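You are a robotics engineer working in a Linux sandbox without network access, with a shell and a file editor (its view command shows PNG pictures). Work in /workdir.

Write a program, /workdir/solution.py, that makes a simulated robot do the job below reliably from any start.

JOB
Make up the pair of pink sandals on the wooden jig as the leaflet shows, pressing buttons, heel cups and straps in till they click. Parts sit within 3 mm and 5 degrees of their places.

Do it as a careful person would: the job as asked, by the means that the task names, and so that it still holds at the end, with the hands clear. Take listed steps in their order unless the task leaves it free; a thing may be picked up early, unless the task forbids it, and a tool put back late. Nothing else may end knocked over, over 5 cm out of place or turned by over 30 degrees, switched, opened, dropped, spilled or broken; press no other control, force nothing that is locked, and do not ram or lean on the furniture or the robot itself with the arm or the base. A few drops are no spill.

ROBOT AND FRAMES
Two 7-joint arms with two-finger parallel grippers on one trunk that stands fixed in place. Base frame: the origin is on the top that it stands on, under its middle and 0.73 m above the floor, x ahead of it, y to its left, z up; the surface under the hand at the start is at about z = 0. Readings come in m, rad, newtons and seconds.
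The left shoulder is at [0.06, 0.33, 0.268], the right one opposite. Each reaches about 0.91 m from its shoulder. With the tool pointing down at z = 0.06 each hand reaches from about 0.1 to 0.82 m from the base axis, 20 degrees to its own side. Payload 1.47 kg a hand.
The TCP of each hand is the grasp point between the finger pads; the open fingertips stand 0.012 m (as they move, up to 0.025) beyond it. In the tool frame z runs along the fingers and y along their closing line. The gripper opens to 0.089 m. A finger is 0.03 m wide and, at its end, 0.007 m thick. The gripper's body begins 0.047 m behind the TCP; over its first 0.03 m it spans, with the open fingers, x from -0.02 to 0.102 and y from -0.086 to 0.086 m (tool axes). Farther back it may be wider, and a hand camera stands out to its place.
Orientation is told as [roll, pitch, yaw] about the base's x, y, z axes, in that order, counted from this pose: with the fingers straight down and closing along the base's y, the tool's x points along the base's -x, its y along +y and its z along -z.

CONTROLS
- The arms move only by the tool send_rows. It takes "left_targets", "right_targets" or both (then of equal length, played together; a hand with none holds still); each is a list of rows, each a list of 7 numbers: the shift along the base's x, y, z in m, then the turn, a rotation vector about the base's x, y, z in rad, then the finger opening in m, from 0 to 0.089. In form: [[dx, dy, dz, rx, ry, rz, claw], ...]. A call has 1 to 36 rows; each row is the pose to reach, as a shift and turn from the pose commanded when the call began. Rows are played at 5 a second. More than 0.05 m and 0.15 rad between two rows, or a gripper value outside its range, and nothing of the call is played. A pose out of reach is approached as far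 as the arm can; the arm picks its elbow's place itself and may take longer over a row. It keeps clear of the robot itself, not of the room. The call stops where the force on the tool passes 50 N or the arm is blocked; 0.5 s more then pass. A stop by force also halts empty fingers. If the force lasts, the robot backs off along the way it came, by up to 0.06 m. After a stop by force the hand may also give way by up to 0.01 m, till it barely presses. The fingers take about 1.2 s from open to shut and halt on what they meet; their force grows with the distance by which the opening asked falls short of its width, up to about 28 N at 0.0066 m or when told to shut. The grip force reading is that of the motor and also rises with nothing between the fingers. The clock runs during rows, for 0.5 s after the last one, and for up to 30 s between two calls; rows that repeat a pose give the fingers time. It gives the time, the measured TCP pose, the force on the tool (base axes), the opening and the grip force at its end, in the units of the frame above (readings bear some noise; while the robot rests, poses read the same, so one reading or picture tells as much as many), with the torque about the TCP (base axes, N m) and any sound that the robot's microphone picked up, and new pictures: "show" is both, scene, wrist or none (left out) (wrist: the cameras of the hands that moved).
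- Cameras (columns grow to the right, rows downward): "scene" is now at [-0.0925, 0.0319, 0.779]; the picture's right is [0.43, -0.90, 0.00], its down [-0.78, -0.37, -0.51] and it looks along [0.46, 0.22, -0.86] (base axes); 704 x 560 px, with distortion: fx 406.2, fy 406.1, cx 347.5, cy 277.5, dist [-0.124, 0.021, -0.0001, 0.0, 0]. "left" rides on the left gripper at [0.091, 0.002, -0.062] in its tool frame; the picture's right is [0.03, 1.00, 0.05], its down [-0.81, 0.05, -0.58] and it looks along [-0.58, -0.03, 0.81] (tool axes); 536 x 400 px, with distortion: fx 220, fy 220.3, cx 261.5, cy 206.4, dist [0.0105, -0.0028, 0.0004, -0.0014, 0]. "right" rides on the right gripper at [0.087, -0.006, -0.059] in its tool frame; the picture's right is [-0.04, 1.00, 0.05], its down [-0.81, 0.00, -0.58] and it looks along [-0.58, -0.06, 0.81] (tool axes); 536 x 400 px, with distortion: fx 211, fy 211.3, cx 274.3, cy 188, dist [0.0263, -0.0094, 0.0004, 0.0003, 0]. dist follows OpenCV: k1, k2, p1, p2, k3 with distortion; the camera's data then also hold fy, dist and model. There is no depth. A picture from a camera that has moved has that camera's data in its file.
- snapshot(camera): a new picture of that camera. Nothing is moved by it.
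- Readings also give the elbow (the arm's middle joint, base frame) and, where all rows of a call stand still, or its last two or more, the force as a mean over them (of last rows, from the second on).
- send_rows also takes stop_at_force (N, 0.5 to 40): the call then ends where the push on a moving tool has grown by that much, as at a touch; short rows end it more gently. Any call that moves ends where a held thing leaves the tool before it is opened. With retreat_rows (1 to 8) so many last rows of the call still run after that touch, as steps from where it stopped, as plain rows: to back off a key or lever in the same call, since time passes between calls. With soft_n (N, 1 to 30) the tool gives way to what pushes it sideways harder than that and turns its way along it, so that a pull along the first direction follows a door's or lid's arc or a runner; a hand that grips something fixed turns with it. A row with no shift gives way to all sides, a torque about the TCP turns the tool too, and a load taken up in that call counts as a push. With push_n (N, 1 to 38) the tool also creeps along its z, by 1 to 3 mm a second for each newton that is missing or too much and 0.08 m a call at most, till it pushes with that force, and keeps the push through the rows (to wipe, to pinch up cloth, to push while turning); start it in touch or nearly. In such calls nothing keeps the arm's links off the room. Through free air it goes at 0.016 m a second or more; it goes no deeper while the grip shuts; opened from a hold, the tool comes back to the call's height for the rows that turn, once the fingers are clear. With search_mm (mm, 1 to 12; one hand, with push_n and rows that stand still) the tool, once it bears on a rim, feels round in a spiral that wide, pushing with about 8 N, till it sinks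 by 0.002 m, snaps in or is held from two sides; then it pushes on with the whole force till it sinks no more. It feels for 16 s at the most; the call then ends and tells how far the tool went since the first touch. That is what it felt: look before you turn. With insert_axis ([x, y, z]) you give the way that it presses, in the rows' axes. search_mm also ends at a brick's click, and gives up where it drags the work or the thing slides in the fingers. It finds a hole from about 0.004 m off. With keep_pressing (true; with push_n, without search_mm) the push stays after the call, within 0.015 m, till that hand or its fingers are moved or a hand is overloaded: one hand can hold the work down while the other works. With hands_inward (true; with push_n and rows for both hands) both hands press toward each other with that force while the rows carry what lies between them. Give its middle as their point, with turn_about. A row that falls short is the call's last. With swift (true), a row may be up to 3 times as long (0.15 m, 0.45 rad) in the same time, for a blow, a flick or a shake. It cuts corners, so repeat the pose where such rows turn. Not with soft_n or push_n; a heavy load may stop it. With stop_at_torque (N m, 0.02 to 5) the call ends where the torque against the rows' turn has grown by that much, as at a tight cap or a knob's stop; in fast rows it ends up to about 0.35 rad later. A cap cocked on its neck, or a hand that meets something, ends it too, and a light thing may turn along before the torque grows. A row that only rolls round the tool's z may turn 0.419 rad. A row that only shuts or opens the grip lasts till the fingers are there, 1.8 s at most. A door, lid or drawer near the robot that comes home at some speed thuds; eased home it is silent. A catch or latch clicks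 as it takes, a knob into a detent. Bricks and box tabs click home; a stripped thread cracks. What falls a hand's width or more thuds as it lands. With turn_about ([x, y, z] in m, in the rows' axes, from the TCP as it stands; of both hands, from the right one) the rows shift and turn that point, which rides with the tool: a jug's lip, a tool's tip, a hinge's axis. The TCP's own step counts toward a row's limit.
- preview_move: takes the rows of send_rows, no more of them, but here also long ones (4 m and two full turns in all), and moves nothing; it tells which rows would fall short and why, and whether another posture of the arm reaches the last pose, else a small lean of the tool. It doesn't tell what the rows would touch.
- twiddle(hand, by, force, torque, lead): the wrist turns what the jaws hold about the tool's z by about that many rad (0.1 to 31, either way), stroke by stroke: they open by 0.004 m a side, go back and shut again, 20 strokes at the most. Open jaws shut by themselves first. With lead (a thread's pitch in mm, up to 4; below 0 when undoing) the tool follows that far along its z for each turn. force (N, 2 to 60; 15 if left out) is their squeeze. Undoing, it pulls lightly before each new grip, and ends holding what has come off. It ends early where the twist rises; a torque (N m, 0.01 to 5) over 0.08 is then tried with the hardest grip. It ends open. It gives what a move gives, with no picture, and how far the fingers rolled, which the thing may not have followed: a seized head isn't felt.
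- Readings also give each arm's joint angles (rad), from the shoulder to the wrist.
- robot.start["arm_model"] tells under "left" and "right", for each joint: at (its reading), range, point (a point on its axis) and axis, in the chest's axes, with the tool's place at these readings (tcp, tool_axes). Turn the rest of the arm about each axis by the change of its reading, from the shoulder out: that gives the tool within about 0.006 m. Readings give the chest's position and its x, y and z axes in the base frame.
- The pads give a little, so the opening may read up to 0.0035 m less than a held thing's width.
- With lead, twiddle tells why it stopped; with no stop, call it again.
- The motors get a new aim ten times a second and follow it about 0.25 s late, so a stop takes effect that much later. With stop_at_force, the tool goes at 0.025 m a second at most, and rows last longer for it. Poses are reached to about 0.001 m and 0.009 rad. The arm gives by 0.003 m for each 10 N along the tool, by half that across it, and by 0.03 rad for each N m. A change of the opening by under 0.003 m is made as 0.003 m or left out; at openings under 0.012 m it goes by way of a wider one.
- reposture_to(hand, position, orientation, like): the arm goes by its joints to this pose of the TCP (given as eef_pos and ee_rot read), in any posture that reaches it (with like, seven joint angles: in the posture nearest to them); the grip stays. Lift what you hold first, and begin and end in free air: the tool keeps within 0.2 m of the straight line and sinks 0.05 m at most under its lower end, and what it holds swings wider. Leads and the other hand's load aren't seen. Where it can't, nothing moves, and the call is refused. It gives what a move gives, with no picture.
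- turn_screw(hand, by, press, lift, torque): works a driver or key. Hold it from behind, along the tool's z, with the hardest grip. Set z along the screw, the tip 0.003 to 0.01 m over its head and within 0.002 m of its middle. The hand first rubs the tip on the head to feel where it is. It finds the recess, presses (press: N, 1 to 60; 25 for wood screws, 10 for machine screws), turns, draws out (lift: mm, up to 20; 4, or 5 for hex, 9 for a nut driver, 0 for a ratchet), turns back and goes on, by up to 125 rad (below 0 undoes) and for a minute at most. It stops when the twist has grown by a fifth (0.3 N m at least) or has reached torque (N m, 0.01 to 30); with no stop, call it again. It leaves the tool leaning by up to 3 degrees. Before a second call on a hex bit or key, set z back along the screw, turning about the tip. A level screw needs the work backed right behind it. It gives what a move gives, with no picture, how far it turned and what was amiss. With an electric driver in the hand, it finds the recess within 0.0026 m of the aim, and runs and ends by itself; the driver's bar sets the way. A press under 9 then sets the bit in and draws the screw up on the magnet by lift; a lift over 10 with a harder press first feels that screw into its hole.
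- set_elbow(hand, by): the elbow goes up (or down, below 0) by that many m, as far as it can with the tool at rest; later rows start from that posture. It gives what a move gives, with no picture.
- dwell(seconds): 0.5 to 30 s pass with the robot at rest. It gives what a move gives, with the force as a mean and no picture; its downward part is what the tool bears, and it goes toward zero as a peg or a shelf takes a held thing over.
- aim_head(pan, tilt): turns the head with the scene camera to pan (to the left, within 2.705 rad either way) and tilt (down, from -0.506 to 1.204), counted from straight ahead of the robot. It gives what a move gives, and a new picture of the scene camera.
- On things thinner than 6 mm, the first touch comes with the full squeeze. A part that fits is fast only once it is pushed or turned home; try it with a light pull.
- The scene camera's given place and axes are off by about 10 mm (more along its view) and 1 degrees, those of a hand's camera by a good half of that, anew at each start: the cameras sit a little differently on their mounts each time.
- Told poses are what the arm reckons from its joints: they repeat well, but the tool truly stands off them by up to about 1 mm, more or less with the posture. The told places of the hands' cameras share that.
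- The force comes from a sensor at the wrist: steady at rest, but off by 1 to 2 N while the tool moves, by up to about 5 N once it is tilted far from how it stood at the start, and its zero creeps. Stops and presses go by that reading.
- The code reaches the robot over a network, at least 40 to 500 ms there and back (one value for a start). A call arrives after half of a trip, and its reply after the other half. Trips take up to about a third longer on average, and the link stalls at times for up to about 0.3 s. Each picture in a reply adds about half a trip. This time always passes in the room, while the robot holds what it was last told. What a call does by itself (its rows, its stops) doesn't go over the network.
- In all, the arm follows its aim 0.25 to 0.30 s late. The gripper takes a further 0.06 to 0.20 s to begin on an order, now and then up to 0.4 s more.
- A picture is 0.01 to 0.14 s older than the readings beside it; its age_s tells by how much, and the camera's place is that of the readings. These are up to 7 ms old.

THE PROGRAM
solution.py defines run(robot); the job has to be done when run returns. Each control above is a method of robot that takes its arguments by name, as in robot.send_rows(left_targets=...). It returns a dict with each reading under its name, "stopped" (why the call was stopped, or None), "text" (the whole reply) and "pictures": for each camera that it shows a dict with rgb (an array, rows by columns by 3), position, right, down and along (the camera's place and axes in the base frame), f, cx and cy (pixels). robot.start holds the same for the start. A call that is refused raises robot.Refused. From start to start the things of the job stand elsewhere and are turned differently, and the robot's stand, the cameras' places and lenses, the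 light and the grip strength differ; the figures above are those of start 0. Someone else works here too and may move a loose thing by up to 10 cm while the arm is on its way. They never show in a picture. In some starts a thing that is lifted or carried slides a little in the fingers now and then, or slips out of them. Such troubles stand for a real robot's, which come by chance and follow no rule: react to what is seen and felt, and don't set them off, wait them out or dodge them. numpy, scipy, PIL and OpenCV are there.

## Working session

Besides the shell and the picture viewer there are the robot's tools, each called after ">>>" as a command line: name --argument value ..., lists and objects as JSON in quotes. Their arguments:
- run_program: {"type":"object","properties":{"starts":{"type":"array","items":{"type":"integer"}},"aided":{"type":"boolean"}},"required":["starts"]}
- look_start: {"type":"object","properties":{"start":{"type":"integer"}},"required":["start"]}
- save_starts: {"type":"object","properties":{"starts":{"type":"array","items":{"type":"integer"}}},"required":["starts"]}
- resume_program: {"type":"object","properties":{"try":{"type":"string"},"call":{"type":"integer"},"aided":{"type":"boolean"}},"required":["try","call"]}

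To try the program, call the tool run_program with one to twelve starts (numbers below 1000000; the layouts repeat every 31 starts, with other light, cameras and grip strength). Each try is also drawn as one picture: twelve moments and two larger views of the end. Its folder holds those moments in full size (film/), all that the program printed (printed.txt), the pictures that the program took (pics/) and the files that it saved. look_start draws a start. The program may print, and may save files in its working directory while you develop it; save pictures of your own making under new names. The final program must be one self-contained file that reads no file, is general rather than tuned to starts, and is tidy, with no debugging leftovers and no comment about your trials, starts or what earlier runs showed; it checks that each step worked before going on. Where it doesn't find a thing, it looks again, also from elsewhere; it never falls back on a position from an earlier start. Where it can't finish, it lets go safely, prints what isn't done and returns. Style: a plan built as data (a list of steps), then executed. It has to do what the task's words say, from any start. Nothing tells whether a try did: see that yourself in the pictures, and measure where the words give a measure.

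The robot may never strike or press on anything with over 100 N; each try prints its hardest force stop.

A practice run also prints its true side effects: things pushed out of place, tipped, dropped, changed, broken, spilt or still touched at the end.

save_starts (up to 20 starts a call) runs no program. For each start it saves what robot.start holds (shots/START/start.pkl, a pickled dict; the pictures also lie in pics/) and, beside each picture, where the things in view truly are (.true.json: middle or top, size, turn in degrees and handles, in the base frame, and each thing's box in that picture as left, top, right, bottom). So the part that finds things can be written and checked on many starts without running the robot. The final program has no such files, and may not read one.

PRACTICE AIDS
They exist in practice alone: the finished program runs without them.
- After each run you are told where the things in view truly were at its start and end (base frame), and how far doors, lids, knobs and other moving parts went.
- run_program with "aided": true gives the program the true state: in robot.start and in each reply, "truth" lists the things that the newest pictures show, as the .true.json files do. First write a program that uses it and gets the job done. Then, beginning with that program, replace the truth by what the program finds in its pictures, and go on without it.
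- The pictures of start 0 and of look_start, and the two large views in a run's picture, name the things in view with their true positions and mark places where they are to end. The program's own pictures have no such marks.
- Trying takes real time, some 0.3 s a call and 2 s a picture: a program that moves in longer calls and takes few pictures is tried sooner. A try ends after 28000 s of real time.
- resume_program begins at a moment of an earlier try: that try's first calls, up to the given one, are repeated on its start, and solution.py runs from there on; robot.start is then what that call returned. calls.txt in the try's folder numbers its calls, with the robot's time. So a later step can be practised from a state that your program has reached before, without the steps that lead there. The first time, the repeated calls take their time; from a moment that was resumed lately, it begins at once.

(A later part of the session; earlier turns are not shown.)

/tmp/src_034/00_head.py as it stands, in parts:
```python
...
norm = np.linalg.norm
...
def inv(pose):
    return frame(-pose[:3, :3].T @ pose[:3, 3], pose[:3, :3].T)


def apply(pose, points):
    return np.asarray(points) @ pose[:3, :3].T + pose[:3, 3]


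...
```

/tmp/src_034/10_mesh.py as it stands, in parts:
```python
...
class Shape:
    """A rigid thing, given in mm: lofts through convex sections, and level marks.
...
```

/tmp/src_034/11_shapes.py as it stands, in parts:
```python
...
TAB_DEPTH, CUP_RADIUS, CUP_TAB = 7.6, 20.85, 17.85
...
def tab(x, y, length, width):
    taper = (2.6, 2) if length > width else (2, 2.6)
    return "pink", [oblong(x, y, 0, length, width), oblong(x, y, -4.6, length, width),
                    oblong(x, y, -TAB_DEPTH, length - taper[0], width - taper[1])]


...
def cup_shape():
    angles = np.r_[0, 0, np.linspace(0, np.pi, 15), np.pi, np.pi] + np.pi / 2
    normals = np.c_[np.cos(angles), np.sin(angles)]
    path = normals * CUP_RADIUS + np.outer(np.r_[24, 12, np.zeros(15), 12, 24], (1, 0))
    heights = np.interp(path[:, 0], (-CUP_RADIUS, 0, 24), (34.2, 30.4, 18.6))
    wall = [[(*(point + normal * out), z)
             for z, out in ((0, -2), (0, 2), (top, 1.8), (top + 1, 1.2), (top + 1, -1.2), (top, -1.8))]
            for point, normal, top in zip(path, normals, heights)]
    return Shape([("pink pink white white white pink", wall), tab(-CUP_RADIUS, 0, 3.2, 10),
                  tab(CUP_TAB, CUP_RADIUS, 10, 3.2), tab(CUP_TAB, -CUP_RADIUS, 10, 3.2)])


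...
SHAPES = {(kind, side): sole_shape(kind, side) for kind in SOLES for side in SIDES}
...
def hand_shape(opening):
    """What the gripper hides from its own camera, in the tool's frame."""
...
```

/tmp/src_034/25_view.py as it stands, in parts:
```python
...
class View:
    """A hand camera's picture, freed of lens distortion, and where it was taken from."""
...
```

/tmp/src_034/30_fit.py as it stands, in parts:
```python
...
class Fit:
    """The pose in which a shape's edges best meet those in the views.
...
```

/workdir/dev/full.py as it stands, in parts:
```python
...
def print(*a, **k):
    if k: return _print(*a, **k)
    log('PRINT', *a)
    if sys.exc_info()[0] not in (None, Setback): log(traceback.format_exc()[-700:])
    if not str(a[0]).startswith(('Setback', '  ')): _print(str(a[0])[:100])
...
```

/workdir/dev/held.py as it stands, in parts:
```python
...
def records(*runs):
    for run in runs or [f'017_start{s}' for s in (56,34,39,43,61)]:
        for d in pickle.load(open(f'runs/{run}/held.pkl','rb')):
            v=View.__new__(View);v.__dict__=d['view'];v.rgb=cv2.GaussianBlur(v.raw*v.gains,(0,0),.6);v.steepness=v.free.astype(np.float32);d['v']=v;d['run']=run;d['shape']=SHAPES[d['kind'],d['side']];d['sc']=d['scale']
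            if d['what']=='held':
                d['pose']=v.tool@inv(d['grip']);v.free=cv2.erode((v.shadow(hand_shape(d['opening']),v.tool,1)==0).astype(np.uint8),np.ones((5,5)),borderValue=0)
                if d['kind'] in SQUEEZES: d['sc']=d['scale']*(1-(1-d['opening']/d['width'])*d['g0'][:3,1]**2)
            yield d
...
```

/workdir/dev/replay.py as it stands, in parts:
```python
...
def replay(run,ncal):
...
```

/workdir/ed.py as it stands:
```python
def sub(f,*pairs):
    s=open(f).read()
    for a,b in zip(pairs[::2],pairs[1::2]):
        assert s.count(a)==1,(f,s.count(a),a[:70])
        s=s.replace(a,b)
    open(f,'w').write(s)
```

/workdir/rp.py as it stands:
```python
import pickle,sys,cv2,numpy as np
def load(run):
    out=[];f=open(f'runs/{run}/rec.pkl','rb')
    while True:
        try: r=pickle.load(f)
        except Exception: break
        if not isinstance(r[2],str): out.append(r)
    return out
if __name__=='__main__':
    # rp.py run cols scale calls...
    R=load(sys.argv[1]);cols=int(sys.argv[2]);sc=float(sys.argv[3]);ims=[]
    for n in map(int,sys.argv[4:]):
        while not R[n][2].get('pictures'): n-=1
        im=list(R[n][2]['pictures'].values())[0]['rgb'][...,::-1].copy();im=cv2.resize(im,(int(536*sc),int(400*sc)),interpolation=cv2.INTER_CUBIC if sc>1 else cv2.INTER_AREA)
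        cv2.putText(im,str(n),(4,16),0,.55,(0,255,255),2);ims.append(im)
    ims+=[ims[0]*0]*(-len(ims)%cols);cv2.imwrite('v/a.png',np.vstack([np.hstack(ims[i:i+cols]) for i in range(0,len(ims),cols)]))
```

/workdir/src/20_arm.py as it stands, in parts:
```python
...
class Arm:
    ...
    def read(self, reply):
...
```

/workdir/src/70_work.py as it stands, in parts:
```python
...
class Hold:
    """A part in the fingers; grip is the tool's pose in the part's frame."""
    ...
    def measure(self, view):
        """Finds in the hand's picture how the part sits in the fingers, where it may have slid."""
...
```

```bash
cd /workdir && cat src/10_mesh.py && cat > t40.py <<'E'
exec(open('dev/replay.py').read())
D=pickle.load(open('/tmp/cups.pkl','rb'))
def prep(d):
    v=View.__new__(View);v.__dict__=dict(d['view']);v.rgb=cv2.GaussianBlur(v.raw*v.gains,(0,0),.6);d['v']=v
    if d['what']=='held':
        v.free=np.ones_like(v.free);H=hand_shape(d['opening']);d['scr']=[apply(v.tool,H.points)[H.faces]]
    else: d['scr']=[apply(p,SHAPES[k,s].points*d['scale'])[SHAPES[k,s].faces] for k,s,p in d['others']]
    return d
cnt=Counter();S=[]
for d in D:
    if d['what']=='held':
        key=(d['run'],d['g0'].tobytes());cnt[key]+=1
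        if cnt[key]<=2 and norm(d['e'])<1.5 and d['width']>.02: S.append(prep(d))
    else:
        key=d['run'];cnt[key]+=1
        if cnt[key] in(1,2) : S.append(prep(d))
P0=dict(L=24,R=20.85,h0=34.2,h1=30.4,h2=18.6,bi=2,bo=2,ti=1.8,to=1.8,rh=1,ri=1.2,ro=1.2,lean=0,hm=0)
def cup(L,R,h0,h1,h2,bi,bo,ti,to,rh,ri,ro,lean,hm):
    angles = np.r_[0, 0, np.linspace(0, np.pi, 15), np.pi, np.pi] + np.pi / 2
    normals = np.c_[np.cos(angles), np.sin(angles)]
    path = normals * (R,CUP_RADIUS) + np.outer(np.r_[L, L/2, np.zeros(15), L/2, L], (1, 0))
    heights = np.interp(path[:, 0], (-R, -R*.623, 0, L), (h0, h0*.623+h1*.377+hm, h1, h2))
    wall = [[(*(point + normal * out+(lean*(z>0)*(point[0]>L-1),0)), z) for z, out in ((0, -bi), (0, bo), (top+1-rh, to), (top + 1, ro), (top + 1, -ri), (top+1-rh, -ti))] for point, normal, top in zip(path, normals, heights)]
    return Shape([("pink pink white white white pink", wall), tab(-CUP_RADIUS, 0, 3.2, 10),tab(CUP_TAB, CUP_RADIUS, 10, 3.2), tab(CUP_TAB, -CUP_RADIUS, 10, 3.2)])
def score(P):
    sh=cup(**P);o=[]
    for d in S:
        v=d['v']
        if d['what']=='held': f=Fit([v],sh,v.tool@inv(d['g0']),d['scale'],(.0007,.001,.0004,.01,.015,.02,0),(4,2.5,1.5),screens=d['scr'],axes=v.tool[:3,:3])
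        else: f=Fit([v],sh,d['pose'],d['scale'],(.001,.001,.0004,.01,.01,.02,0),(2.5,1.5),screens=d['scr'])
        o.append(f.score)
    return np.array(o)
if __name__=='__main__':
  held=np.array([d['what']=='held' for d in S]);t=time.time();P=dict(P0);b=score(P);print(len(S),held.sum(),b[held].mean(),b[~held].mean(),time.time()-t,flush=True)
  for st in (.6,.4,.25,.15):
    for k in P:
        for sg in (1,-1):
            moved=False
            while True:
                Q=dict(P);Q[k]=round(Q[k]+sg*st*(2 if k in('L','lean','h2','rh') else 1),2);s=score(Q)
                if s.mean()<=b.mean()+.0005: break
                P,b,moved=Q,s,True
            if moved: break
    print(P,b[held].mean(),b[~held].mean(),flush=True)
E
OMP_NUM_THREADS=1 timeout 570 python t40.py
```

```text
# ---------------------------------------------------------------- shapes

# For each material, the mix of red, green and blue in which it stands out from what lies around it.
CHANNELS = {"pink": (.6, -1, .4), "teal": (-.8, .6, .2), "cork": (.8, 0, -.8), "cream": (.5, .3, -.3),
            "black": (-.7, -.7, -.6), "white": (0, .4, .3), "gold": (.3, .4, -.7), "hole": (-.3, -.3, 0),
            "dowel": (-.3, 0, 1), "wood": (.8, 0, -.8), "line": (-.6, -.6, 0), "unseen": (0, 0, 0)}
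MATERIALS = list(CHANNELS)
MIXES = np.array(list(CHANNELS.values()), np.float32)


class Shape:
    """A rigid thing, given in mm: lofts through convex sections, and level marks.

    A loft is of one material, or has one for each side of its sections. A mark runs anticlockwise,
    seen from the side that it faces.
    """

    def __init__(self, lofts, marks=()):
        points, faces, stuff = [], [], []
        for material, sections in lofts:
            sections = np.array(sections, float)
            count, corners = sections.shape[:2]
            index = np.arange(count * corners).reshape(count, corners)
            beside = np.roll(index, -1, 1)
            loft = [np.stack([index[:-1], beside[:-1], beside[1:]], -1).reshape(-1, 3),
                    np.stack([index[:-1], beside[1:], index[1:]], -1).reshape(-1, 3),
                    [index[0, [0, k + 1, k]] for k in range(1, corners - 1)],
                    [index[-1, [0, k, k + 1]] for k in range(1, corners - 1)]]
            loft, flat = np.vstack(loft), sections.reshape(-1, 3)
            if np.linalg.det(flat[loft]).sum() < 0:
                loft = loft[:, ::-1]
            faces += list(loft + len(points))
            coat = np.resize([MATERIALS.index(name) for name in material.split()], corners)
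            stuff += list(coat) * (2 * count - 2) + [coat[0]] * (2 * corners - 4)
            points += list(flat)
        self.solid = np.array(points) * MM
        sides = {}
        for number, face in enumerate(faces):
            for k in range(3):
                sides[face[k - 1], face[k]] = number
        edges = [(a, b, face, sides[b, a], stuff[face]) for (a, b), face in sides.items() if a < b]
        for material, loop in marks:
            index = len(points) + np.arange(len(loop))
            upward = int(np.cross(loop, np.roll(loop, -1, 0))[:, 2].sum() > 0)
            edges += [(a, b, -1, upward, MATERIALS.index(material)) for a, b in zip(index, np.roll(index, -1))]
            points += list(loop)
        self.points, self.faces, self.stuff = np.array(points) * MM, np.array(faces), np.array(stuff)
        self.edges = np.array(edges)
        a, b, c = self.points[self.faces].transpose(1, 0, 2)
        normals = unit(np.cross(b - a, c - a))
        self.creases = (normals[self.edges[:, 2]] * normals[self.edges[:, 3]]).sum(1) < 0.4
        self.middle = (self.solid.min(0) + self.solid.max(0)) / 2
        self.radius = norm(self.solid - self.middle, axis=1).max()
        areas = np.cumsum(norm(np.cross(b - a, c - a), axis=1))
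        drawn = np.searchsorted(areas, np.linspace(0, areas[-1], 1000)[1:-1])
        shares = np.random.default_rng(0).dirichlet((1, 1, 1), len(drawn))
        self.skin = np.einsum("nk,nkj->nj", shares, self.points[self.faces[drawn]])
        self.skin_stuff, self.skin_normals = self.stuff[drawn], normals[drawn]


def oblong(x, y, z, length, width):
    return [(x + i * length / 2, y + j * width / 2, z) for i, j in ((1, 1), (-1, 1), (-1, -1), (1, -1))]


def circle(x, y, z, radius, corners=16):
    return [(x + radius * np.cos(a), y + radius * np.sin(a), z)
            for a in np.arange(corners) * 2 * np.pi / corners + np.pi / 2]


100 70 0.6256958824525933 0.7069373892809782 0.6641719341278076
{'L': 24, 'R': 20.85, 'h0': 34.2, 'h1': 30.4, 'h2': 18.6, 'bi': 2, 'bo': 2, 'ti': 1.8, 'to': 1.8, 'rh': 1, 'ri': 1.2, 'ro': 0.6, 'lean': 0, 'hm': 0} 0.6340124676323546 0.7052364007968134
{'L': 24, 'R': 20.85, 'h0': 34.6, 'h1': 30.4, 'h2': 17.8, 'bi': 2.4, 'bo': 2, 'ti': 2.2, 'to': 1.8, 'rh': 1, 'ri': 0.8, 'ro': -0.2, 'lean': 0.8, 'hm': 0} 0.6701229442624379 0.7141798118397743
{'L': 24, 'R': 20.85, 'h0': 34.6, 'h1': 30.4, 'h2': 17.8, 'bi': 2.4, 'bo': 1.75, 'ti': 1.95, 'to': 1.8, 'rh': 1, 'ri': 0.55, 'ro': -0.2, 'lean': 0.8, 'hm': 0.25} 0.6902583182962814 0.7192051556202222
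{'L': 24, 'R': 21.0, 'h0': 34.75, 'h1': 30.25, 'h2': 17.8, 'bi': 2.4, 'bo': 1.75, 'ti': 1.95, 'to': 1.8, 'rh': 1, 'ri': 0.55, 'ro': -0.2, 'lean': 0.8, 'hm': 0.25} 0.6990919807081246 0.7161350189312976
```

```bash
cd /workdir && cat > t41.py <<'E'
exec(open('t40.py').read().split("if __name__")[0])
def cup5(L,h0,h1,h2,bi,bo,ti,to,rh,lean,rm):
    angles = np.r_[0, 0, np.linspace(0, np.pi, 15), np.pi, np.pi] + np.pi / 2
    normals = np.c_[np.cos(angles), np.sin(angles)]
    path = normals * CUP_RADIUS + np.outer(np.r_[L, L/2, np.zeros(15), L/2, L], (1, 0))
    heights = np.interp(path[:, 0], (-CUP_RADIUS, 0, L), (h0, h1, h2))
    wall = [[(*(point + normal * out), z) for z, out in ((0, -bi), (0, bo), (top, to), (top + rh, rm), (top, -ti))] for point, normal, top in zip(path, normals, heights)]
    return Shape([("pink pink white white pink", wall), tab(-CUP_RADIUS, 0, 3.2, 10),tab(CUP_TAB, CUP_RADIUS, 10, 3.2), tab(CUP_TAB, -CUP_RADIUS, 10, 3.2)])
cup=cup5
P0=dict(L=24.4,h0=34.7,h1=30.3,h2=18,bi=2.3,bo=1.9,ti=1.95,to=1.8,rh=1,lean=0,rm=-.3)
if __name__=='__main__':
  held=np.array([d['what']=='held' for d in S]);t=time.time();P=dict(P0);b=score(P);print(len(S),held.sum(),b[held].mean(),b[~held].mean(),time.time()-t,flush=True)
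  for st in (.6,.4,.2,.2,.1):
    for k in P:
        for sg in (1,-1):
            moved=False
            while True:
                Q=dict(P);Q[k]=round(Q[k]+sg*st,2);s=score(Q)
                if s.mean()<=b.mean()+.0005: break
                P,b,moved=Q,s,True
            if moved: break
    print(P,b[held].mean(),b[~held].mean(),flush=True)
E
OMP_NUM_THREADS=1 timeout 570 python t41.py; cat /tmp/t9.out
```

```text
100 70 0.6858289422845752 0.7216777018302837 0.6027843952178955
{'L': 24.4, 'h0': 34.7, 'h1': 30.3, 'h2': 18, 'bi': 2.3, 'bo': 1.9, 'ti': 1.95, 'to': 1.8, 'rh': 1, 'lean': 0, 'rm': -0.3} 0.6858289422845752 0.7216777018302837
{'L': 24.4, 'h0': 34.7, 'h1': 30.3, 'h2': 18, 'bi': 2.3, 'bo': 1.9, 'ti': 1.95, 'to': 1.8, 'rh': 1, 'lean': 0, 'rm': -0.3} 0.6858289422845752 0.7216777018302837
{'L': 24.6, 'h0': 34.9, 'h1': 30.3, 'h2': 18, 'bi': 2.3, 'bo': 1.9, 'ti': 1.95, 'to': 1.8, 'rh': 1, 'lean': 0, 'rm': -0.3} 0.6857721809919752 0.7266188192738379
{'L': 24.6, 'h0': 34.9, 'h1': 30.3, 'h2': 18, 'bi': 2.3, 'bo': 1.9, 'ti': 1.95, 'to': 1.8, 'rh': 1, 'lean': 0, 'rm': -0.3} 0.6857721809919752 0.7266188192738379
{'L': 24.6, 'h0': 34.9, 'h1': 30.3, 'h2': 18, 'bi': 2.3, 'bo': 1.9, 'ti': 1.95, 'to': 1.8, 'rh': 1, 'lean': 0, 'rm': -0.3} 0.6857721809919752 0.7266188192738379
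034_start108 771 147
```

```bash
cd /workdir && cat src/60_plan.py; cat t25b.py | head -40
```

```text
# ---------------------------------------------------------------- choosing grips

# Where a part can be pinched, in mm: the middle between the fingers, their closing line, the width between
# them, the half length and height of the patch that they bear on, and how far aside of it they may be set.
# Only the first pinch of a kind holds it well enough to fit it; the others serve to move or turn it.
Pinch = namedtuple("Pinch", "middle closing width patch asides", defaults=[(0,)])
PINCHES = {(kind, side): [Pinch((x, y * side, THICKNESS[kind] / 2), rot(Z * side * yaw * DEG) @ Y, width,
                                (14, THICKNESS[kind] / 2))
                          for x, y, yaw, width in ((-23, 2.6, 2.7, 54.8), (36, 0, 0, 70.4), (-45, 1.5, 3, 54.3))]
           for kind in SOLES for side in SIDES}
PINCHES.update({("outsole", side): PINCHES["outsole", side] + [
    Pinch((DOWELS[1][0], DOWELS[1][1] * side, 23), closing, 6.1, (4, 11)) for closing in (X, Y)] for side in SIDES})
ASIDES = 0, -6, 6, -12, 12
PINCHES["button", 0] = [Pinch((0, 0, 4), Y, 23, (4, 4), ASIDES)]
PINCHES["heel cup", 0] = [
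    Pinch((10, 0, 11), Y, 45.2, (12, 10), ASIDES),
    *(Pinch((13, CUP_RADIUS * side, 12), Y, 4, (11, 10)) for side in SIDES),
    *(Pinch((3.7, 3.5 * side, 10), rot(Z * side * 43.6 * DEG) @ X, 56, (5, 9)) for side in SIDES)]
PINCHES["buckle strap", 0] = [
    Pinch((0, 0, 6), Y, 45.5, (9.5, 5.5), ASIDES),
    *(Pinch((0, 17 * side, 20), X, 19, (4, 12)) for side in SIDES),
    *(Pinch((0, 20.7 * side, 3), Y, 4.4, (9.5, 7), (-6, 6)) for side in SIDES),
    *(Pinch((0, -6 * side, 18.5), rot(X * side * -31 * DEG) @ Z, 60.7, (5, 6)) for side in SIDES)]
PINCHES["flower strap", 0] = [
    Pinch((0, 0, 5), Y, 61.2, (9.5, 4.5), ASIDES),
    *(Pinch((0, 26 * side, 12), X, 19, (4, 8)) for side in SIDES),
    *(Pinch((0, 28.5 * side, 1), Y, 4.4, (9.5, 5), (-9, 9)) for side in SIDES),
    Pinch((0, 0, 26.4), Z, 14.3, (15, 9.5))]
CLEARANCE, HOVER = 1.4 * MM, 0.06

Transfer = namedtuple("Transfer", "arm pose grip width target final cost")
Stroke = namedtuple("Stroke", "arm first last cost")


def twins(part, pose, fineness=1):
    """The poses in which a part looks as it does in this one."""
    count = {"button": 24 * fineness, **dict.fromkeys(STRAPS, 2)}.get(part.kind, 1)
    first = bearing(pose[2]) if part.kind == "button" else 0
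    return [pose @ frame(axes=rot(Z * (first + k * 2 * np.pi / count))) for k in range(count)]


@functools.cache
class Grips:
    """Every way to hold a kind of part: the tool's pose in the part's frame, and what speaks against it."""

    def __init__(self, kind, side, scale):
        rows = [(*row, number == 0) for number, pinch in enumerate(PINCHES[kind, side])
                for row in self.variants(SHAPES[kind, side], scale, pinch, 3.5 if number == 0 else 2)]
        self.poses, self.widths, self.costs, self.firm = map(np.array, zip(*rows))
        self.costs += (0.5 + 0.7 * (kind not in SOLES)) * ~self.firm + 0.4 * (self.widths < 0.01) * (kind in SOLES)
        hands = {width: hand_points(width) for width in set(self.widths)}
        self.fingers, self.bodies = (np.array([apply(pose, hands[width][k]) for pose, width, *_ in rows])
                                     for k in (0, 1))

    @staticmethod
    def variants(shape, scale, pinch, fineness):
        """The pose, width and cost of the pinch at each angle and depth at which the fingers miss the rest."""
        width, middle = pinch.width * scale, np.array(pinch.middle) * scale
        patch = np.array([(x * pinch.patch[0], 0, z * pinch.patch[1])
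                          for x in np.linspace(-1, 1, 9) for z in np.linspace(-1, 1, 9)]) * scale
        coming = X if pinch.closing[2] > 0.5 else Z
        for angle, flip in itertools.product(np.arange(-180, 180, 15) * DEG, (0, np.pi)):
            turn = rot(Y * angle) @ rot(Z * flip)
            axes = np.c_[np.cross(coming, pinch.closing), pinch.closing, -coming] @ turn
            x, _, z = (patch @ turn).T
            rest = (shape.skin / MM * scale - middle) @ axes
            across, out, along = rest[abs(rest[:, 1]) > width / 2 + 1.2].T
            depths = np.arange(z.max() - 2, z.min() + 2, -max(1.2, z.max() / fineness))
            for depth, aside in itertools.product(depths, pinch.asides):
                share = np.mean(((15.5 - abs(x - aside)).clip(0, 1)) * (depth + 0.5 - z).clip(0, 1))
                sweep = width / 2 + PLAY / MM + np.interp(depth - along, (0, 18, 30, 41), (9, 11, 18, 29))
                if share > 0.2 and not ((abs(across - aside) < 16.5) & (along < depth + 1) & (abs(out) < sweep)).any():
                    pose = frame((middle + axes @ (aside, 0, depth)) * MM, axes) @ frame(-Z * fingertip(width * MM))
                    yield pose, width * MM, 1 + 1.5 * (1 - share) ** 2 + 0.01 * abs(aside)


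class Planner:
    """Finds the safest chain of transfers that brings a part from where it lies to its seat."""

    def __init__(self, bench, arms, part, mishaps):
        self.bench, self.arms, self.part, self.mishaps = bench, arms, part, mishaps
        self.relief, self.grips = Relief(bench, part), Grips(part.kind, part.side, part.scale)

    def hardship(self, tools, bodies):
        """For each arm, what speaks against each of these tool poses; bodies are the points of the hand in them."""
        cost = 0.4 * np.arccos(-tools[:, 2, 2].clip(-1, 1)) ** 2
        cost += np.interp(self.relief.sunk(bodies, NEAR), (-0.02, -0.006), (0, 0.3), right=np.inf)
        cost += np.interp(self.relief.sunk(bodies, WIDE), (-0.01, 0.02), (0, 0.5))
        costs = [cost + np.interp(arm.intrusion(bodies + Z * HOVER / 2), (-0.07, -0.011), (0, 0.8), right=np.inf)
                 + arm.strain(tools) for arm in self.arms]
        for arm, tool in self.mishaps:
            near, alike = norm((tools - tool)[:, :3, 3], axis=1) < 0.04, (tools * tool)[:, :3, :3].sum((1, 2)) > 2.85
            costs[self.arms.index(arm)] += near * (0.25 + 0.6 * alike)
        return np.array(costs)

    def costs(self, pose, bare=False):
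        """The cost of each arm and grip with the part at this pose, and how much too low the fingers would be."""
        tools = pose @ self.grips.poses
        costs, low = np.full((len(self.arms), len(tools)), np.inf, np.float32), np.zeros(len(tools), np.float32)
        chosen = np.flatnonzero(tools[:, 2, 2] < -np.cos(68 * DEG))
        if bare:
            deep = self.bench.table - pose[2, 3] - (self.grips.fingers[chosen] @ pose[2, :3]).min(1)
            close = deep
        else:
            fingers = apply(pose, self.grips.fingers[chosen])
            deep, close = self.relief.sunk(fingers, SNUG), self.relief.sunk(fingers, NEAR)
        low[chosen] = (deep + CLEARANCE).clip(0)
        bodies = apply(pose, self.grips.bodies[chosen]) + Z * low[chosen, None, None]
        costs[:, chosen] = self.hardship(tools[chosen], bodies)
        costs[:, chosen] += np.interp(close - low[chosen], (-CLEARANCE, 0.005), (0, 0.4))
        return costs, low

    def taking(self, pose):
        costs, low = self.costs(pose)
        return costs + np.interp(low, (0, 0.1 * MM, 2 * MM), (0, 0.5, 3), right=np.inf)

    def fitting(self, pose):
        lean = np.arccos(-self.grips.poses[:, 2, 2].clip(-1, 1))
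        return self.taking(pose) + np.where(self.grips.firm & (lean < 20 * DEG), 5 * lean, np.inf)

    def stages(self):
        """Poses in which the part could rest on the bare top."""
        poses, shape = [], self.part.shape
        spots = self.relief.free_spots(shape.radius * (0.85 if self.part.kind in SOLES else 1) + 0.005, self.arms, 9)
        for spot, up, yaw in itertools.product(spots, RESTS[self.part.kind], np.arange(0, 360, 30) * DEG):
            turn = rot(Z * yaw) @ levelling(up)
            foot = np.r_[turn[:2] @ shape.middle, (shape.solid @ turn[2]).min()] * self.part.scale
            poses.append(frame(spot - foot, turn))
        return poses

    def awkwardness(self, arm, tool):
        """What the arm's real posture adds to the cost of a tool pose."""
        joints = arm.posture(tool)
        if joints is None or arm.posture(raised(tool, HOVER)) is None:
            return np.inf
        pivots = arm.chain(joints)[1]
        forearm = np.vstack(np.linspace(pivots[5], pivots[3], 7)[:, None] + 0.05 * np.array([X, Y, Z, -X, -Y, -Z]))
        return (np.interp(self.relief.sunk(forearm, WIDE), (-0.06, -0.015), (0, 0.6), right=np.inf)
                + np.interp(norm(forearm[:, :2], axis=1).min(), (0.04, 0.08), (0.6, 0), np.inf)
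                + abs(joints[2]) + 0.1 * abs(joints[4]))

    def cheapest(self, poses, taking, putting, starts, seats):
        """The first transfer of the cheapest chain from one of the first poses to one of the last; or None."""
        weighed = np.zeros(taking.shape, bool)
        for _ in range(150):
            values = np.r_[np.full(len(poses) - seats, np.inf), np.zeros(seats)].astype(np.float32)
            for _ in range(4):
                onward = putting + values[:, None, None]
                totals = taking + (onward.min(0) + self.grips.costs).astype(np.float32)
                values[starts:-seats] = totals[starts:-seats].min((1, 2), initial=np.inf)
            state = totals[:starts].min((1, 2)).argmin()
            cost, ends = totals[state].min(), []
            if np.isinf(cost):
                break
            while state < len(poses) - seats and len(ends) < 8:
                arm, grip = np.unravel_index(totals[state].argmin(), totals.shape[1:])
                ends += [(state, arm, grip), (onward[:, arm, grip].argmin(), arm, grip)]
                state = ends[-1][0]
            added = 0
            for state, arm, grip in [end for end in ends if not weighed[end]]:
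                extra = self.awkwardness(self.arms[arm], poses[state] @ self.grips.poses[grip])
                alike = state, arm, (self.grips.poses * self.grips.poses[grip])[:, :3, :3].sum((1, 2)) > 2.99
                taking[alike], putting[alike], weighed[alike] = taking[alike] + extra, putting[alike] + extra, True
                added += extra
            if added < 0.25:
                (state, arm, grip), (target, *_) = ends[:2]
                return Transfer(self.arms[arm], poses[state], self.grips.poses[grip], self.grips.widths[grip],
                                poses[target], len(ends) == 2, cost + added)
        return None

    def transfer(self, seat):
        """The next transfer on the way to the seat's pose; or None."""
        starts, seats = twins(self.part, self.part.pose), twins(self.part, seat)
        first, last = [self.taking(pose) for pose in starts], [self.fitting(pose) for pose in seats]
        costs = np.array(first + last, np.float32)
        direct = self.cheapest(starts + seats, costs, costs.copy(), len(starts), len(seats))
        if direct and direct.cost < 2.6:
            return direct
        stages = self.stages()
        staged = [self.costs(pose, bare=True) for pose in stages]
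        first, last = list(costs[:len(starts)]), list(costs[len(starts):])
        taking = first + [cost + np.where(low > 0, np.inf, 0) for cost, low in staged] + last
        putting = first + [cost + np.interp(low, (0, 0.014), (0, 3), right=np.inf) for cost, low in staged] + last
        return self.cheapest(starts + stages + seats, np.array(taking, np.float32), np.array(putting, np.float32),
                             len(starts), len(seats)) or direct

    def strokes(self, way, length):
        """The strokes of the closed fingers that push the part so far this way, from behind or from its hollow."""
        part, (fingers, body) = self.part, hand_points(0)
        turns = np.array([rot(Z * heading * DEG) @ rot(Y * lean * DEG) @ rot(Z * roll * DEG) @ DOWN for heading, lean, roll
                          in itertools.product(range(0, 360, 20), (5, 20, 35, 50), range(0, 360, 45))])
        tools = np.array([frame(-turn @ fingers[(fingers @ turn[2]).argmin()], turn) for turn in turns])
        rear = ((part.middle - part.skin) @ way)[abs((part.middle - part.skin) @ np.cross(Z, way)) < 0.025].max()
        for back in (0, rear + 0.01, rear + 0.025):
            start = np.r_[part.middle[:2], part.skin[:, 2].min() + 2 * CLEARANCE] - back * way
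            poses = [frame(start + share * (back + length) * way) @ tools for share in (0, 0.5, 1)]
            tips, bodies = ([points @ turns.swapaxes(1, 2) + pose[:, None, :3, 3] for pose in poses]
                            for points in (fingers, body))
            aside = abs((poses[0] @ (0, 0, 0.02, 1))[:, :3] @ np.cross(Z, way) - part.middle @ np.cross(Z, way))
            costs = np.max(list(map(self.hardship, poses, bodies)), 0) + 3 * turns[:, 2, 2] + 40 * aside
            for arm, number in np.argwhere(np.isfinite(costs) & (self.relief.sunk(np.hstack(tips), SNUG) < 0)):
                yield Stroke(self.arms[arm], poses[0][number], poses[-1][number], costs[arm, number])

    def stroke(self):
        """The best stroke that slides the part to where it is easier to take, however it turns; or None."""
        part, whole, fingers, strokes = self.part, Relief(self.bench), hand_points(0)[0], []
        for heading, length in itertools.product(np.arange(0, 360, 30) * DEG, (0.03, 0.06)):
            way = rot(Z * heading) @ X
            if self.relief.sunk(np.vstack([part.skin + share * length * way for share in (0.5, 1)]), SNUG) < 0.005:
                onward = np.mean([min(self.taking(nudged(part.pose, np.r_[length * way, 0, 0, yaw])).min(), 4)
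                                  for yaw in (-0.6, 0, 0.6)])
                strokes += [stroke._replace(cost=stroke.cost + onward) for stroke in self.strokes(way, length)]
        strokes = (stroke for stroke in sorted(strokes, key=lambda stroke: stroke.cost)
                   if whole.sunk(apply(stroke.first, fingers), NEAR) < 0)
        return next((stroke for stroke in itertools.islice(strokes, 200)
                     if max(self.awkwardness(stroke.arm, tool) for tool in (stroke.first, stroke.last)) < 0.8), None)


exec(open('dev/held.py').read())
from collections import defaultdict
mode=sys.argv[1];E=defaultdict(list);ev=[]
if 'w' in mode:
    I=Contour.__init__
    def i2(s,*a): 
        I(s,*a)
    src=open('src/30_fit.py').read().replace("self.signed = mark[keep] | (rim[keep] & (","self.signed = mark[keep] | (rim[keep] & (self.stuff != MATERIALS.index('white')) & (");exec(src)
for i,d in enumerate(records(*[f'024_start{s}' for s in (93,94,95,97,98,99,100,120)])):
    if d['what']!='held' or d['kind']!='button': continue
    v,sh,sc=d['v'],d['shape'],d['sc'];spin=.02*(d['kind']!='button');P=v.tool@inv(d['g0']);A=v.tool[:3,:3];scr=()
    K=[k for k in d['truth'] if d['kind'] in k['name']]
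    if not K: continue
    if 's' in mode:
        h=hand_shape(d['opening']);scr=[apply(v.tool,h.points)[h.faces]];v.free=np.ones_like(v.free)
    t=Fit([v],sh,P,sc,(.0007,.001,.0004,.01,.015,spin,0),axes=A,screens=scr)
    b=max([Fit([v],sh,v.tool@frame((x*MM,0,z*MM))@inv(d['g0']),sc,(.003,.001,.002,.02,.08,spin,0),axes=A,screens=scr) for x,z in SLIDES],key=lambda f:f.score)
    px=np.median(norm(v.project(apply(b.pose,sh.skin*sc))-v.project(apply(t.pose,sh.skin*sc)),axis=1))
    e=lambda f:min([apply(f.pose,sh.middle*d['scale'])-k['centre'] for k in K],key=norm)@A*1000
    if norm(e(t))>15: continue
    sl=b.score>max(t.score+.12,FAINT) and px>2
    E[d['kind']].append(np.r_[t.score,b.score,sl,e(t)[[0,2]],e(b)[[0,2]],e(b if sl else t)[[0,2]]])
    if sl: ev.append(f"{d['run'][9:]}:{d['n']}{d['kind'][:3]} {norm(e(t)):.1f}>{norm(e(b)):.1f}")
print(mode)
for k in E: a=np.array(E[k]);print(k[:5],len(a),a[:,:3].mean(0),'bias',a[:,3:7].mean(0),'rms',np.sqrt((a[:,3:]**2).mean(0)))
print(' '.join(ev)[:420])
```

```bash
cd /workdir && cat src/20_arm.py
```

```text
# ---------------------------------------------------------------- arms

DOWN = np.diag([-1.0, 1.0, -1.0])
WRIST = 0.247  # from the TCP back to the wrist's knuckle
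SAG = 0.05  # how far the elbow may sink on the way
GIVE = 0.27 * MM  # how far the wrist yields to each newton along the tool
JOINT_GIVE = np.array([0.75, 0.8, 1.6, 1.6, 1.6, 1, 0]) * 1e-3  # how far the joints yield to each newton metre


class Setback(Exception):
    """An action did not go as it should; the step is begun again from a fresh look."""


class Arm:
    """One arm with its camera. Poses are true ones: the readings, corrected by the calibration."""

    def __init__(self, robot, name):
        self.robot, self.name = robot, name
        start = robot.start
        chest = frame(start["chest position"], np.array(start["chest axes"]).T)
        model = start["arm_model"][name]
        self.zero, self.limits = np.array(model["at"]), np.array(model["range"]).T + [[0.07], [-0.07]]
        self.pivots, self.axes = apply(chest, model["point"]), unit(model["axis"] @ chest[:3, :3].T)
        self.home = chest @ frame(model["tcp"], rot(rotvec(np.array(model["tool_axes"]).T)))
        self.shoulder = self.pivots[0]
        self.joint_errors, self.gains = np.zeros(7), np.ones(3, np.float32)
        self.clicks = self.losses = self.free_readings = 0
        self.read(start)
        self.aim, self.claw = self.told, min(self.opening, WIDE_OPEN)
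        self.mount = self.told_mount = inv(self.told) @ told_camera(start["pictures"][name])

    def read(self, reply):
        self.joints = np.array(reply[self.name + "_joint angles"])
        turn = Rotation.from_euler("xyz", reply[self.name + "_ee_rot"]).as_matrix()
        self.told = frame(reply[self.name + "_eef_pos"], turn @ DOWN)
        self.opening, self.squeeze = reply[self.name + "_width"], reply[self.name + "_gripper_force"]
        self.force = np.array(reply[self.name + "_ft_force"])
        self.stopped = reply["stopped"] or ("the arm fell short" if "out of reach" in reply["text"] else None)
        self.clicks += any(sound in str(reply.get("heard")) for sound in ("snap", "click"))
        self.losses += "left the tool" in str(self.stopped)

    @property
    def pose(self):
        return nudged(self.told, self.chain(self.joints)[2] @ self.joint_errors)

    def chain(self, joints):
        """The tool's pose, the joints' places and the Jacobian at these joint angles."""
        turn, shift, pivots, axes = np.eye(3), np.zeros(3), np.zeros((7, 3)), np.zeros((7, 3))
        for k in range(7):
            pivots[k], axes[k] = turn @ self.pivots[k] + shift, turn @ self.axes[k]
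            turn = turn @ rot(self.axes[k] * (joints[k] - self.zero[k]))
            shift = pivots[k] - turn @ self.pivots[k]
        tool = frame(shift, turn) @ self.home
        return tool, pivots, np.r_[np.cross(axes, tool[:3, 3] - pivots).T, axes.T]

    def solve(self, goal, joints):
        """Joint angles for the goal, found from the given ones with the elbow kept up; or None."""
        low, high = self.limits
        joints = np.clip(joints, low, high)
        for count in range(40):
            tool, _, jacobian = self.chain(joints)
            weights = np.array([1, 1, 1, .2, .2, .2])
            error, jacobian = gap(goal, tool) * weights, jacobian * weights[:, None]
            wish = -0.5 * joints[2] * np.eye(7)[2] * (count < 20)
            for _ in range(2):
                step = wish + jacobian.T @ np.linalg.solve(jacobian @ jacobian.T + 1e-4 * np.eye(6),
                                                           error - jacobian @ wish)
                held = ((joints <= low) & (step < 0)) | ((joints >= high) & (step > 0))
                jacobian[:, held] = 0
            if abs(step).max() < 0.002:
                break
            joints = np.clip(joints + step * min(1, 0.5 / abs(step).max()), low, high)
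        return joints if norm(error) < 0.001 and joints[3] > 0.62 and abs(joints[4]) < 2.2 else None

    def strain(self, tools):
        """A rough cost of each tool pose: the arm stretched or folded, or the wrist near the end of its roll."""
        axis = tools[..., :3, 2]
        knuckle = tools[..., :3, 3] - WRIST * axis - self.shoulder
        outward = unit(knuckle * (1, 1, 0))
        outward = unit(outward - axis * (outward * axis).sum(-1, keepdims=True))
        stretch, roll = norm(knuckle - 0.076 * outward, axis=-1), (tools[..., :3, 0] * outward).sum(-1)
        return (np.interp(stretch, (0.182, 0.26, 0.56, 0.655), (0.6, 0, 0, 0.6), np.inf, np.inf)
                + np.interp(roll, (-0.98, -0.85), (0.6, 0)))

    def intrusion(self, points):
        """For each set of points on this hand, how deep the deepest lies in the head's post or an arm's stand."""
        other_arm = self.shoulder[:2] * (1, -1), np.interp(points[..., 2], (0.1, 0.18), (0.065, 0.125))
        posts = (self.shoulder[:2], 0.065), ((0, 0), 0.06), other_arm
        return np.max([(radius - norm(points[..., :2] - place, axis=-1)).max(-1) for place, radius in posts], 0)

    def posture(self, goal):
        """Comfortable joint angles for the goal, or None."""
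        if np.isinf(self.strain(goal)):
            return None
        heading = bearing(apply(goal, -Z * WRIST) - self.shoulder)
        seed = np.array([heading * self.axes[0, 2], 0.2, 0, 2, 0, 1.2, 0])
        roll = wrapped(bearing(goal[:3, 0]) - bearing(self.chain(seed)[0][:3, 0]))
        roll *= np.sign(self.chain(seed)[2][5, 6])
        rolls = [roll] if abs(roll) < 2.2 else [roll, roll - np.sign(roll) * 2 * np.pi]
        found = [self.solve(goal, np.r_[seed[:6], roll]) for roll in rolls]
        found = [joints for joints in found if joints is not None]
        return min(found, key=lambda q: abs(q[2]) + 0.06 * abs(q[6] - self.joints[6]), default=None)

    def curves(self, goal, joints):
        """Two ways to the goal: level, with the tool turning about the vertical, and the way of the joints."""
        start = self.joints
        if abs(start[2]) > np.pi / 2:  # the same posture has a second set of shoulder angles
            start = np.r_[wrapped(start[:3] * (1, -1, 1) + (np.pi, 0, np.pi)), start[3:]]
        if (upright := self.solve(self.pose, start)) is not None:
            start = upright
        count = int(max(abs(joints - start).max() / 0.08, norm(gap(goal, self.pose)[:3]) / 0.016)) + 3
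        jointed = np.array([self.pose] + [self.chain(q)[0] for q in np.linspace(start, joints, count)[1:-1]] + [goal])
        yaw = sum(gap(b, a)[5] for a, b in itertools.pairwise(jointed))
        *_, sine, cosine = Rotation.from_rotvec(gap(goal, self.pose)[3:]).as_quat()
        yaw += wrapped(2 * np.arctan2(sine, cosine) - yaw)
        tilt, level = rotvec(rot(-Z * yaw) @ goal[:3, :3] @ self.pose[:3, :3].T), jointed.copy()
        level[:, :3, :3] = [rot(Z * yaw * share) @ rot(tilt * share) for share in np.linspace(0, 1, count)]
        level[:, :3, :3] @= self.pose[:3, :3]
        level[:, :3, 3] += WRIST * (level - jointed)[:, :3, 2]
        level[:, 2, 3] = np.linspace(self.pose[2, 3], goal[2, 3], count)
        return level, jointed

    def aims(self, legs, pace):
        """Aims at even steps along each leg, which is a pose to go straight to or a curve of poses."""
        error = self.chain(self.joints)[2] @ self.joint_errors
        aims = [self.aim]
        for leg in legs:
            knots = [aims[-1]] + [nudged(pose, -error) for pose in np.reshape(leg, (-1, 4, 4))]
            steps = np.array([gap(b, a) for a, b in itertools.pairwise(knots)])
            lengths = np.maximum(norm(steps[:, :3], axis=1) / pace, norm(steps[:, 3:], axis=1) / 0.145) + 1e-6
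            ends = np.r_[0, np.cumsum(lengths)]
            for station in np.linspace(0, ends[-1], int(ends[-1]) + 2)[1:]:
                k = np.searchsorted(ends, station) - 1
                aims.append(nudged(knots[k], steps[k] * (station - ends[k]) / lengths[k]))
        return aims[1:] or aims

    def rows(self, aims):
        """The aims as the robot takes them; turns count on beyond a half turn."""
        rows, last = [], np.zeros(3)
        for aim in aims:
            shift, turn = np.split(gap(aim, self.aim), 2)
            last = turn - 2 * np.pi * unit(turn) * (norm(turn - last) > np.pi)
            rows.append([*shift.tolist(), *last.tolist(), self.claw])
        return {self.name + "_targets": rows}

    def move(self, *legs, claw=None, pace=0.048, rest=0, **options):
        """Moves along the legs, then stands for rest rows; tells whether it got through without a stop."""
        if claw is not None:
            self.claw = float(np.clip(claw, 0, WIDE_OPEN))
        aims = self.aims(legs, pace)
        return self.play(aims + aims[-1:] * rest, **options)

    def play(self, aims, **options):
        for first in range(0, len(aims), 36):
            batch = aims[first:first + 36]
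            self.read(self.robot.send_rows(**self.rows(batch), **options))
            self.track(batch[-1])
            if self.stopped:
                return False
        return True

    def track(self, aim):
        """Keeps up with the commanded pose, which the robot doesn't tell: a mean of where the free tool stands."""
        lag = gap(self.told, aim)
        if self.stopped or norm((lag - self.yielding(self.force))[:3]) > 0.006:
            self.aim, self.free_readings = nudged(self.told, -self.yielding(self.force)), 0
        elif norm(self.force) < 3:
            self.free_readings += 1
            self.aim = nudged(aim, lag / min(self.free_readings, 5))
        else:
            self.aim = aim

    def yielding(self, force):
        """The step by which the tool gives way to a force."""
        jacobian, axis = self.chain(self.joints)[2], self.told[:3, 2]
        return jacobian @ (JOINT_GIVE * (force @ jacobian[:3])) + np.r_[GIVE * (force @ axis) * axis, 0, 0, 0]

    def shift(self, by, push=0, **options):
        """Moves the commanded pose by a vector, and then on by what it takes to push down so many newtons harder."""
        goal = nudged(self.aim, gap(self.pose, self.told) + np.r_[by, 0, 0, 0])
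        return self.move([goal, nudged(goal, self.yielding(-Z * push))], **options)

    def settle(self, goal):
        """Goes to a goal close by, and makes up for what the joints fall short of it sideways."""
        through = self.move(goal, pace=0.01)
        for _ in range(3):
            miss = gap(goal, self.pose)[:3] * (1, 1, 0)
            through = through and (norm(miss) < 0.4 * MM or self.shift(0.8 * miss))
        if not through:
            raise Setback(self.stopped)

    def sag(self, joints):
        """How far the elbow is below the highest place that it could swing to."""
        pivots = self.chain(joints)[1] - self.shoulder
        line = unit(pivots[5])
        spoke = pivots[3] - line * (pivots[3] @ line)
        return norm(spoke) * norm(line[:2]) - spoke[2]

    def raise_elbow(self):
        if (sag := self.sag(self.joints)) > SAG / 2:
            self.read(self.robot.set_elbow(hand=self.name, by=float(sag)))
            self.track(self.aim)

    def cruise(self, legs, pace):
        """Goes along the legs till the elbow, which drifts on the way, needs raising; tells whether it arrived."""
        aims, joints, count = self.aims(legs, pace), self.joints, 0
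        while count < len(aims) and self.sag(joints) < self.sag(self.joints) + SAG:
            for _ in range(2):
                tool, _, jacobian = self.chain(joints)
                joints = joints + np.linalg.pinv(jacobian, 1e-3) @ gap(aims[count], tool)
            count += 1
        if not self.play(aims[:count]):
            raise Setback(self.stopped)
        return count == len(aims)

    def can_follow(self, *legs):
        aims = self.aims(legs, 0.048)
        return "fall short" not in self.robot.preview_move(**self.rows(aims[::-(len(aims) // 36 + 1)][::-1]))["text"]

    def swing(self, goal, joints):
        """Goes to the goal by the joints, into the posture nearest to the given one."""
        angles = Rotation.from_matrix(goal[:3, :3] @ DOWN).as_euler("xyz")
        self.read(self.robot.reposture_to(hand=self.name, position=goal[:3, 3].tolist(),
                                          orientation=angles.tolist(), like=joints.tolist()))
        self.aim, self.free_readings = goal, 2

    def lookout(self, heading, distance, turn, lean, height):
        """A tool pose by its place about the arm's stand; angles are in degrees."""
        place = self.shoulder * (1, 1, 0) + rot(Z * heading * DEG) @ (distance, 0, height)
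        return frame(place, rot(Z * (heading + turn) * DEG) @ rot(Y * lean * DEG) @ DOWN)

    def aloft(self, pose, height):
        """The pose lifted to a height, upright, and at an easy distance from the arm's stand."""
        place = self.shoulder + 0.36 * unit((apply(pose, -0.2 * Z) - self.shoulder) * (1, 1, 0))
        return at_height(frame(place, levelling(-pose[:3, 2]) @ pose[:3, :3]), height)

    def facing(self, target, distance, yaw, lean):
        """The tool pose in which the camera looks at the target, leaning from straight down toward yaw."""
        axis = self.mount[:3, 2]
        turn = rot(Z * yaw) @ rot(Y * (np.arctan2(-axis[0], axis[2]) - lean)) @ DOWN
        return frame(target - turn @ apply(self.mount, Z * distance), turn)

    def look(self):
        return View(self, self.robot.snapshot(camera=self.name)["pictures"][self.name])
```

```bash
cd /workdir && cat > t42.py <<'E'
exec(open('dev/held.py').read())
from collections import defaultdict
# sequential replay of Hold.measure on recorded in-hand views
runs=[p.split('/')[1] for p in sorted(glob.glob('runs/*/held.pkl'))]
E=defaultdict(list);ev=[];g0=None
class O: pass
for d in records(*runs):
    if d['what']!='held': continue
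    v,sh=d['v'],d['shape'];K=[k for k in d['truth'] or [] if d['kind'] in k['name']]
    if not K: continue
    v.filled=np.ones_like(v.free);v.hand=hand_shape(d['opening'])
    if g0 is not d['g0']:
        g0=d['g0'];a=O();a.losses=0;a.squeeze=5;a.pose=v.tool;p=O();p.kind,p.shape,p.scale,p.pose=d['kind'],sh,d['scale'],v.tool@inv(g0);h=Hold(a,p,d['width'])
    a.opening=d['opening'];an=h.anchor
    if not h.kept: continue
    e=lambda P:min([apply(P,sh.middle*d['scale'])-k['centre'] for k in K],key=norm)@v.tool[:3,:3]*1000
    if norm(e(v.tool@inv(an)))>20: continue
    h.measure(v);E[d['kind']].append(e(p.pose))
    if h.anchor is not an: ev.append(f"{d['run'][1:3]}_{d['run'][9:]}:{d['n']}{d['kind'][:3]} {norm(e(v.tool@inv(an))):.1f}>{norm(e(p.pose)):.1f}")
for k in E: a=np.array(E[k]);print(k[:6],len(a),'bias',a.mean(0),'rms',np.sqrt((a**2).mean(0)),'>2mm',(norm(a,axis=1)>2).sum())
print(' | '.join(ev))
E
OMP_NUM_THREADS=1 python t42.py
python - <<'E'
from ed import sub
sub('src/11_shapes.py','np.r_[24, 12, np.zeros(15), 12, 24]','np.r_[24.5, 12, np.zeros(15), 12, 24.5]','(-CUP_RADIUS, 0, 24), (34.2, 30.4, 18.6)','(-CUP_RADIUS, 0, 24.5), (34.8, 30.3, 18)',
'((0, -2), (0, 2), (top, 1.8), (top + 1, 1.2), (top + 1, -1.2), (top, -1.8))','((0, -2.3), (0, 1.9), (top, 1.8), (top + 1, -0.3), (top, -2))','"pink pink white white white pink"','"pink pink white white pink"')
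E
echo; OMP_NUM_THREADS=1 python t42.py
```

```text
outsol 183 bias [ 0.07 -0.06 -0.01] rms [0.54 0.8  0.67] >2mm 10
midsol 176 bias [ 0.   -0.12  0.31] rms [0.43 0.44 0.57] >2mm 0
footbe 244 bias [ 0.07 -0.02  0.02] rms [0.43 0.38 0.55] >2mm 0
button 296 bias [-0.36 -0.05  0.06] rms [0.81 0.42 0.71] >2mm 11
heel c 162 bias [-1.43 -0.07  0.36] rms [2.75 0.48 1.06] >2mm 39
buckle 175 bias [ 0.22 -0.06  0.15] rms [0.62 0.41 0.57] >2mm 2
flower 173 bias [ 0.15 -0.04 -0.08] rms [0.59 0.4  0.52] >2mm 2
17_34:290out 2.7>0.7 | 17_56:569hee 1.3>3.2 | 17_56:592hee 0.8>4.5 | 17_56:595hee 5.1>2.0 | 17_61:296foo 9.3>0.7 | 24_120:267foo 4.3>0.8 | 24_93:117out 1.4>1.1 | 24_93:525hee 1.1>2.5 | 24_94:442foo 5.7>0.9 | 24_94:894buc 2.6>2.8 | 24_99:210mid 4.1>0.9 | 34_106:479hee 1.2>3.4 | 34_106:505hee 4.9>1.7 | 34_106:555hee 1.6>4.5 | 34_106:560hee 5.0>0.7 | 34_108:148out 0.3>1.1 | 35_138:473hee 1.1>6.6 | 35_138:521hee 7.2>0.5 | 35_138:539hee 1.0>6.5 | 35_138:590hee 5.8>0.2 | 35_138:608hee 1.4>6.0 | 35_141:307foo 5.2>0.7 | 35_141:991flo 6.8>0.9

outsol 183 bias [ 0.07 -0.06 -0.01] rms [0.54 0.8  0.67] >2mm 10
midsol 176 bias [ 0.   -0.12  0.31] rms [0.43 0.44 0.57] >2mm 0
footbe 244 bias [ 0.07 -0.02  0.02] rms [0.43 0.38 0.55] >2mm 0
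button 296 bias [-0.36 -0.05  0.06] rms [0.81 0.42 0.71] >2mm 11
heel c 162 bias [-0.15 -0.07 -0.59] rms [0.82 0.48 0.86] >2mm 8
buckle 175 bias [ 0.22 -0.06  0.15] rms [0.62 0.41 0.57] >2mm 2
flower 173 bias [ 0.15 -0.04 -0.08] rms [0.59 0.4  0.52] >2mm 2
17_34:290out 2.7>0.7 | 17_61:296foo 9.3>0.7 | 24_120:267foo 4.3>0.8 | 24_93:117out 1.4>1.1 | 24_94:442foo 5.7>0.9 | 24_94:894buc 2.6>2.8 | 24_99:210mid 4.1>0.9 | 34_106:505hee 4.6>0.8 | 34_106:558hee 1.7>3.9 | 34_108:148out 0.3>1.1 | 35_141:307foo 5.2>0.7 | 35_141:991flo 6.8>0.9
```

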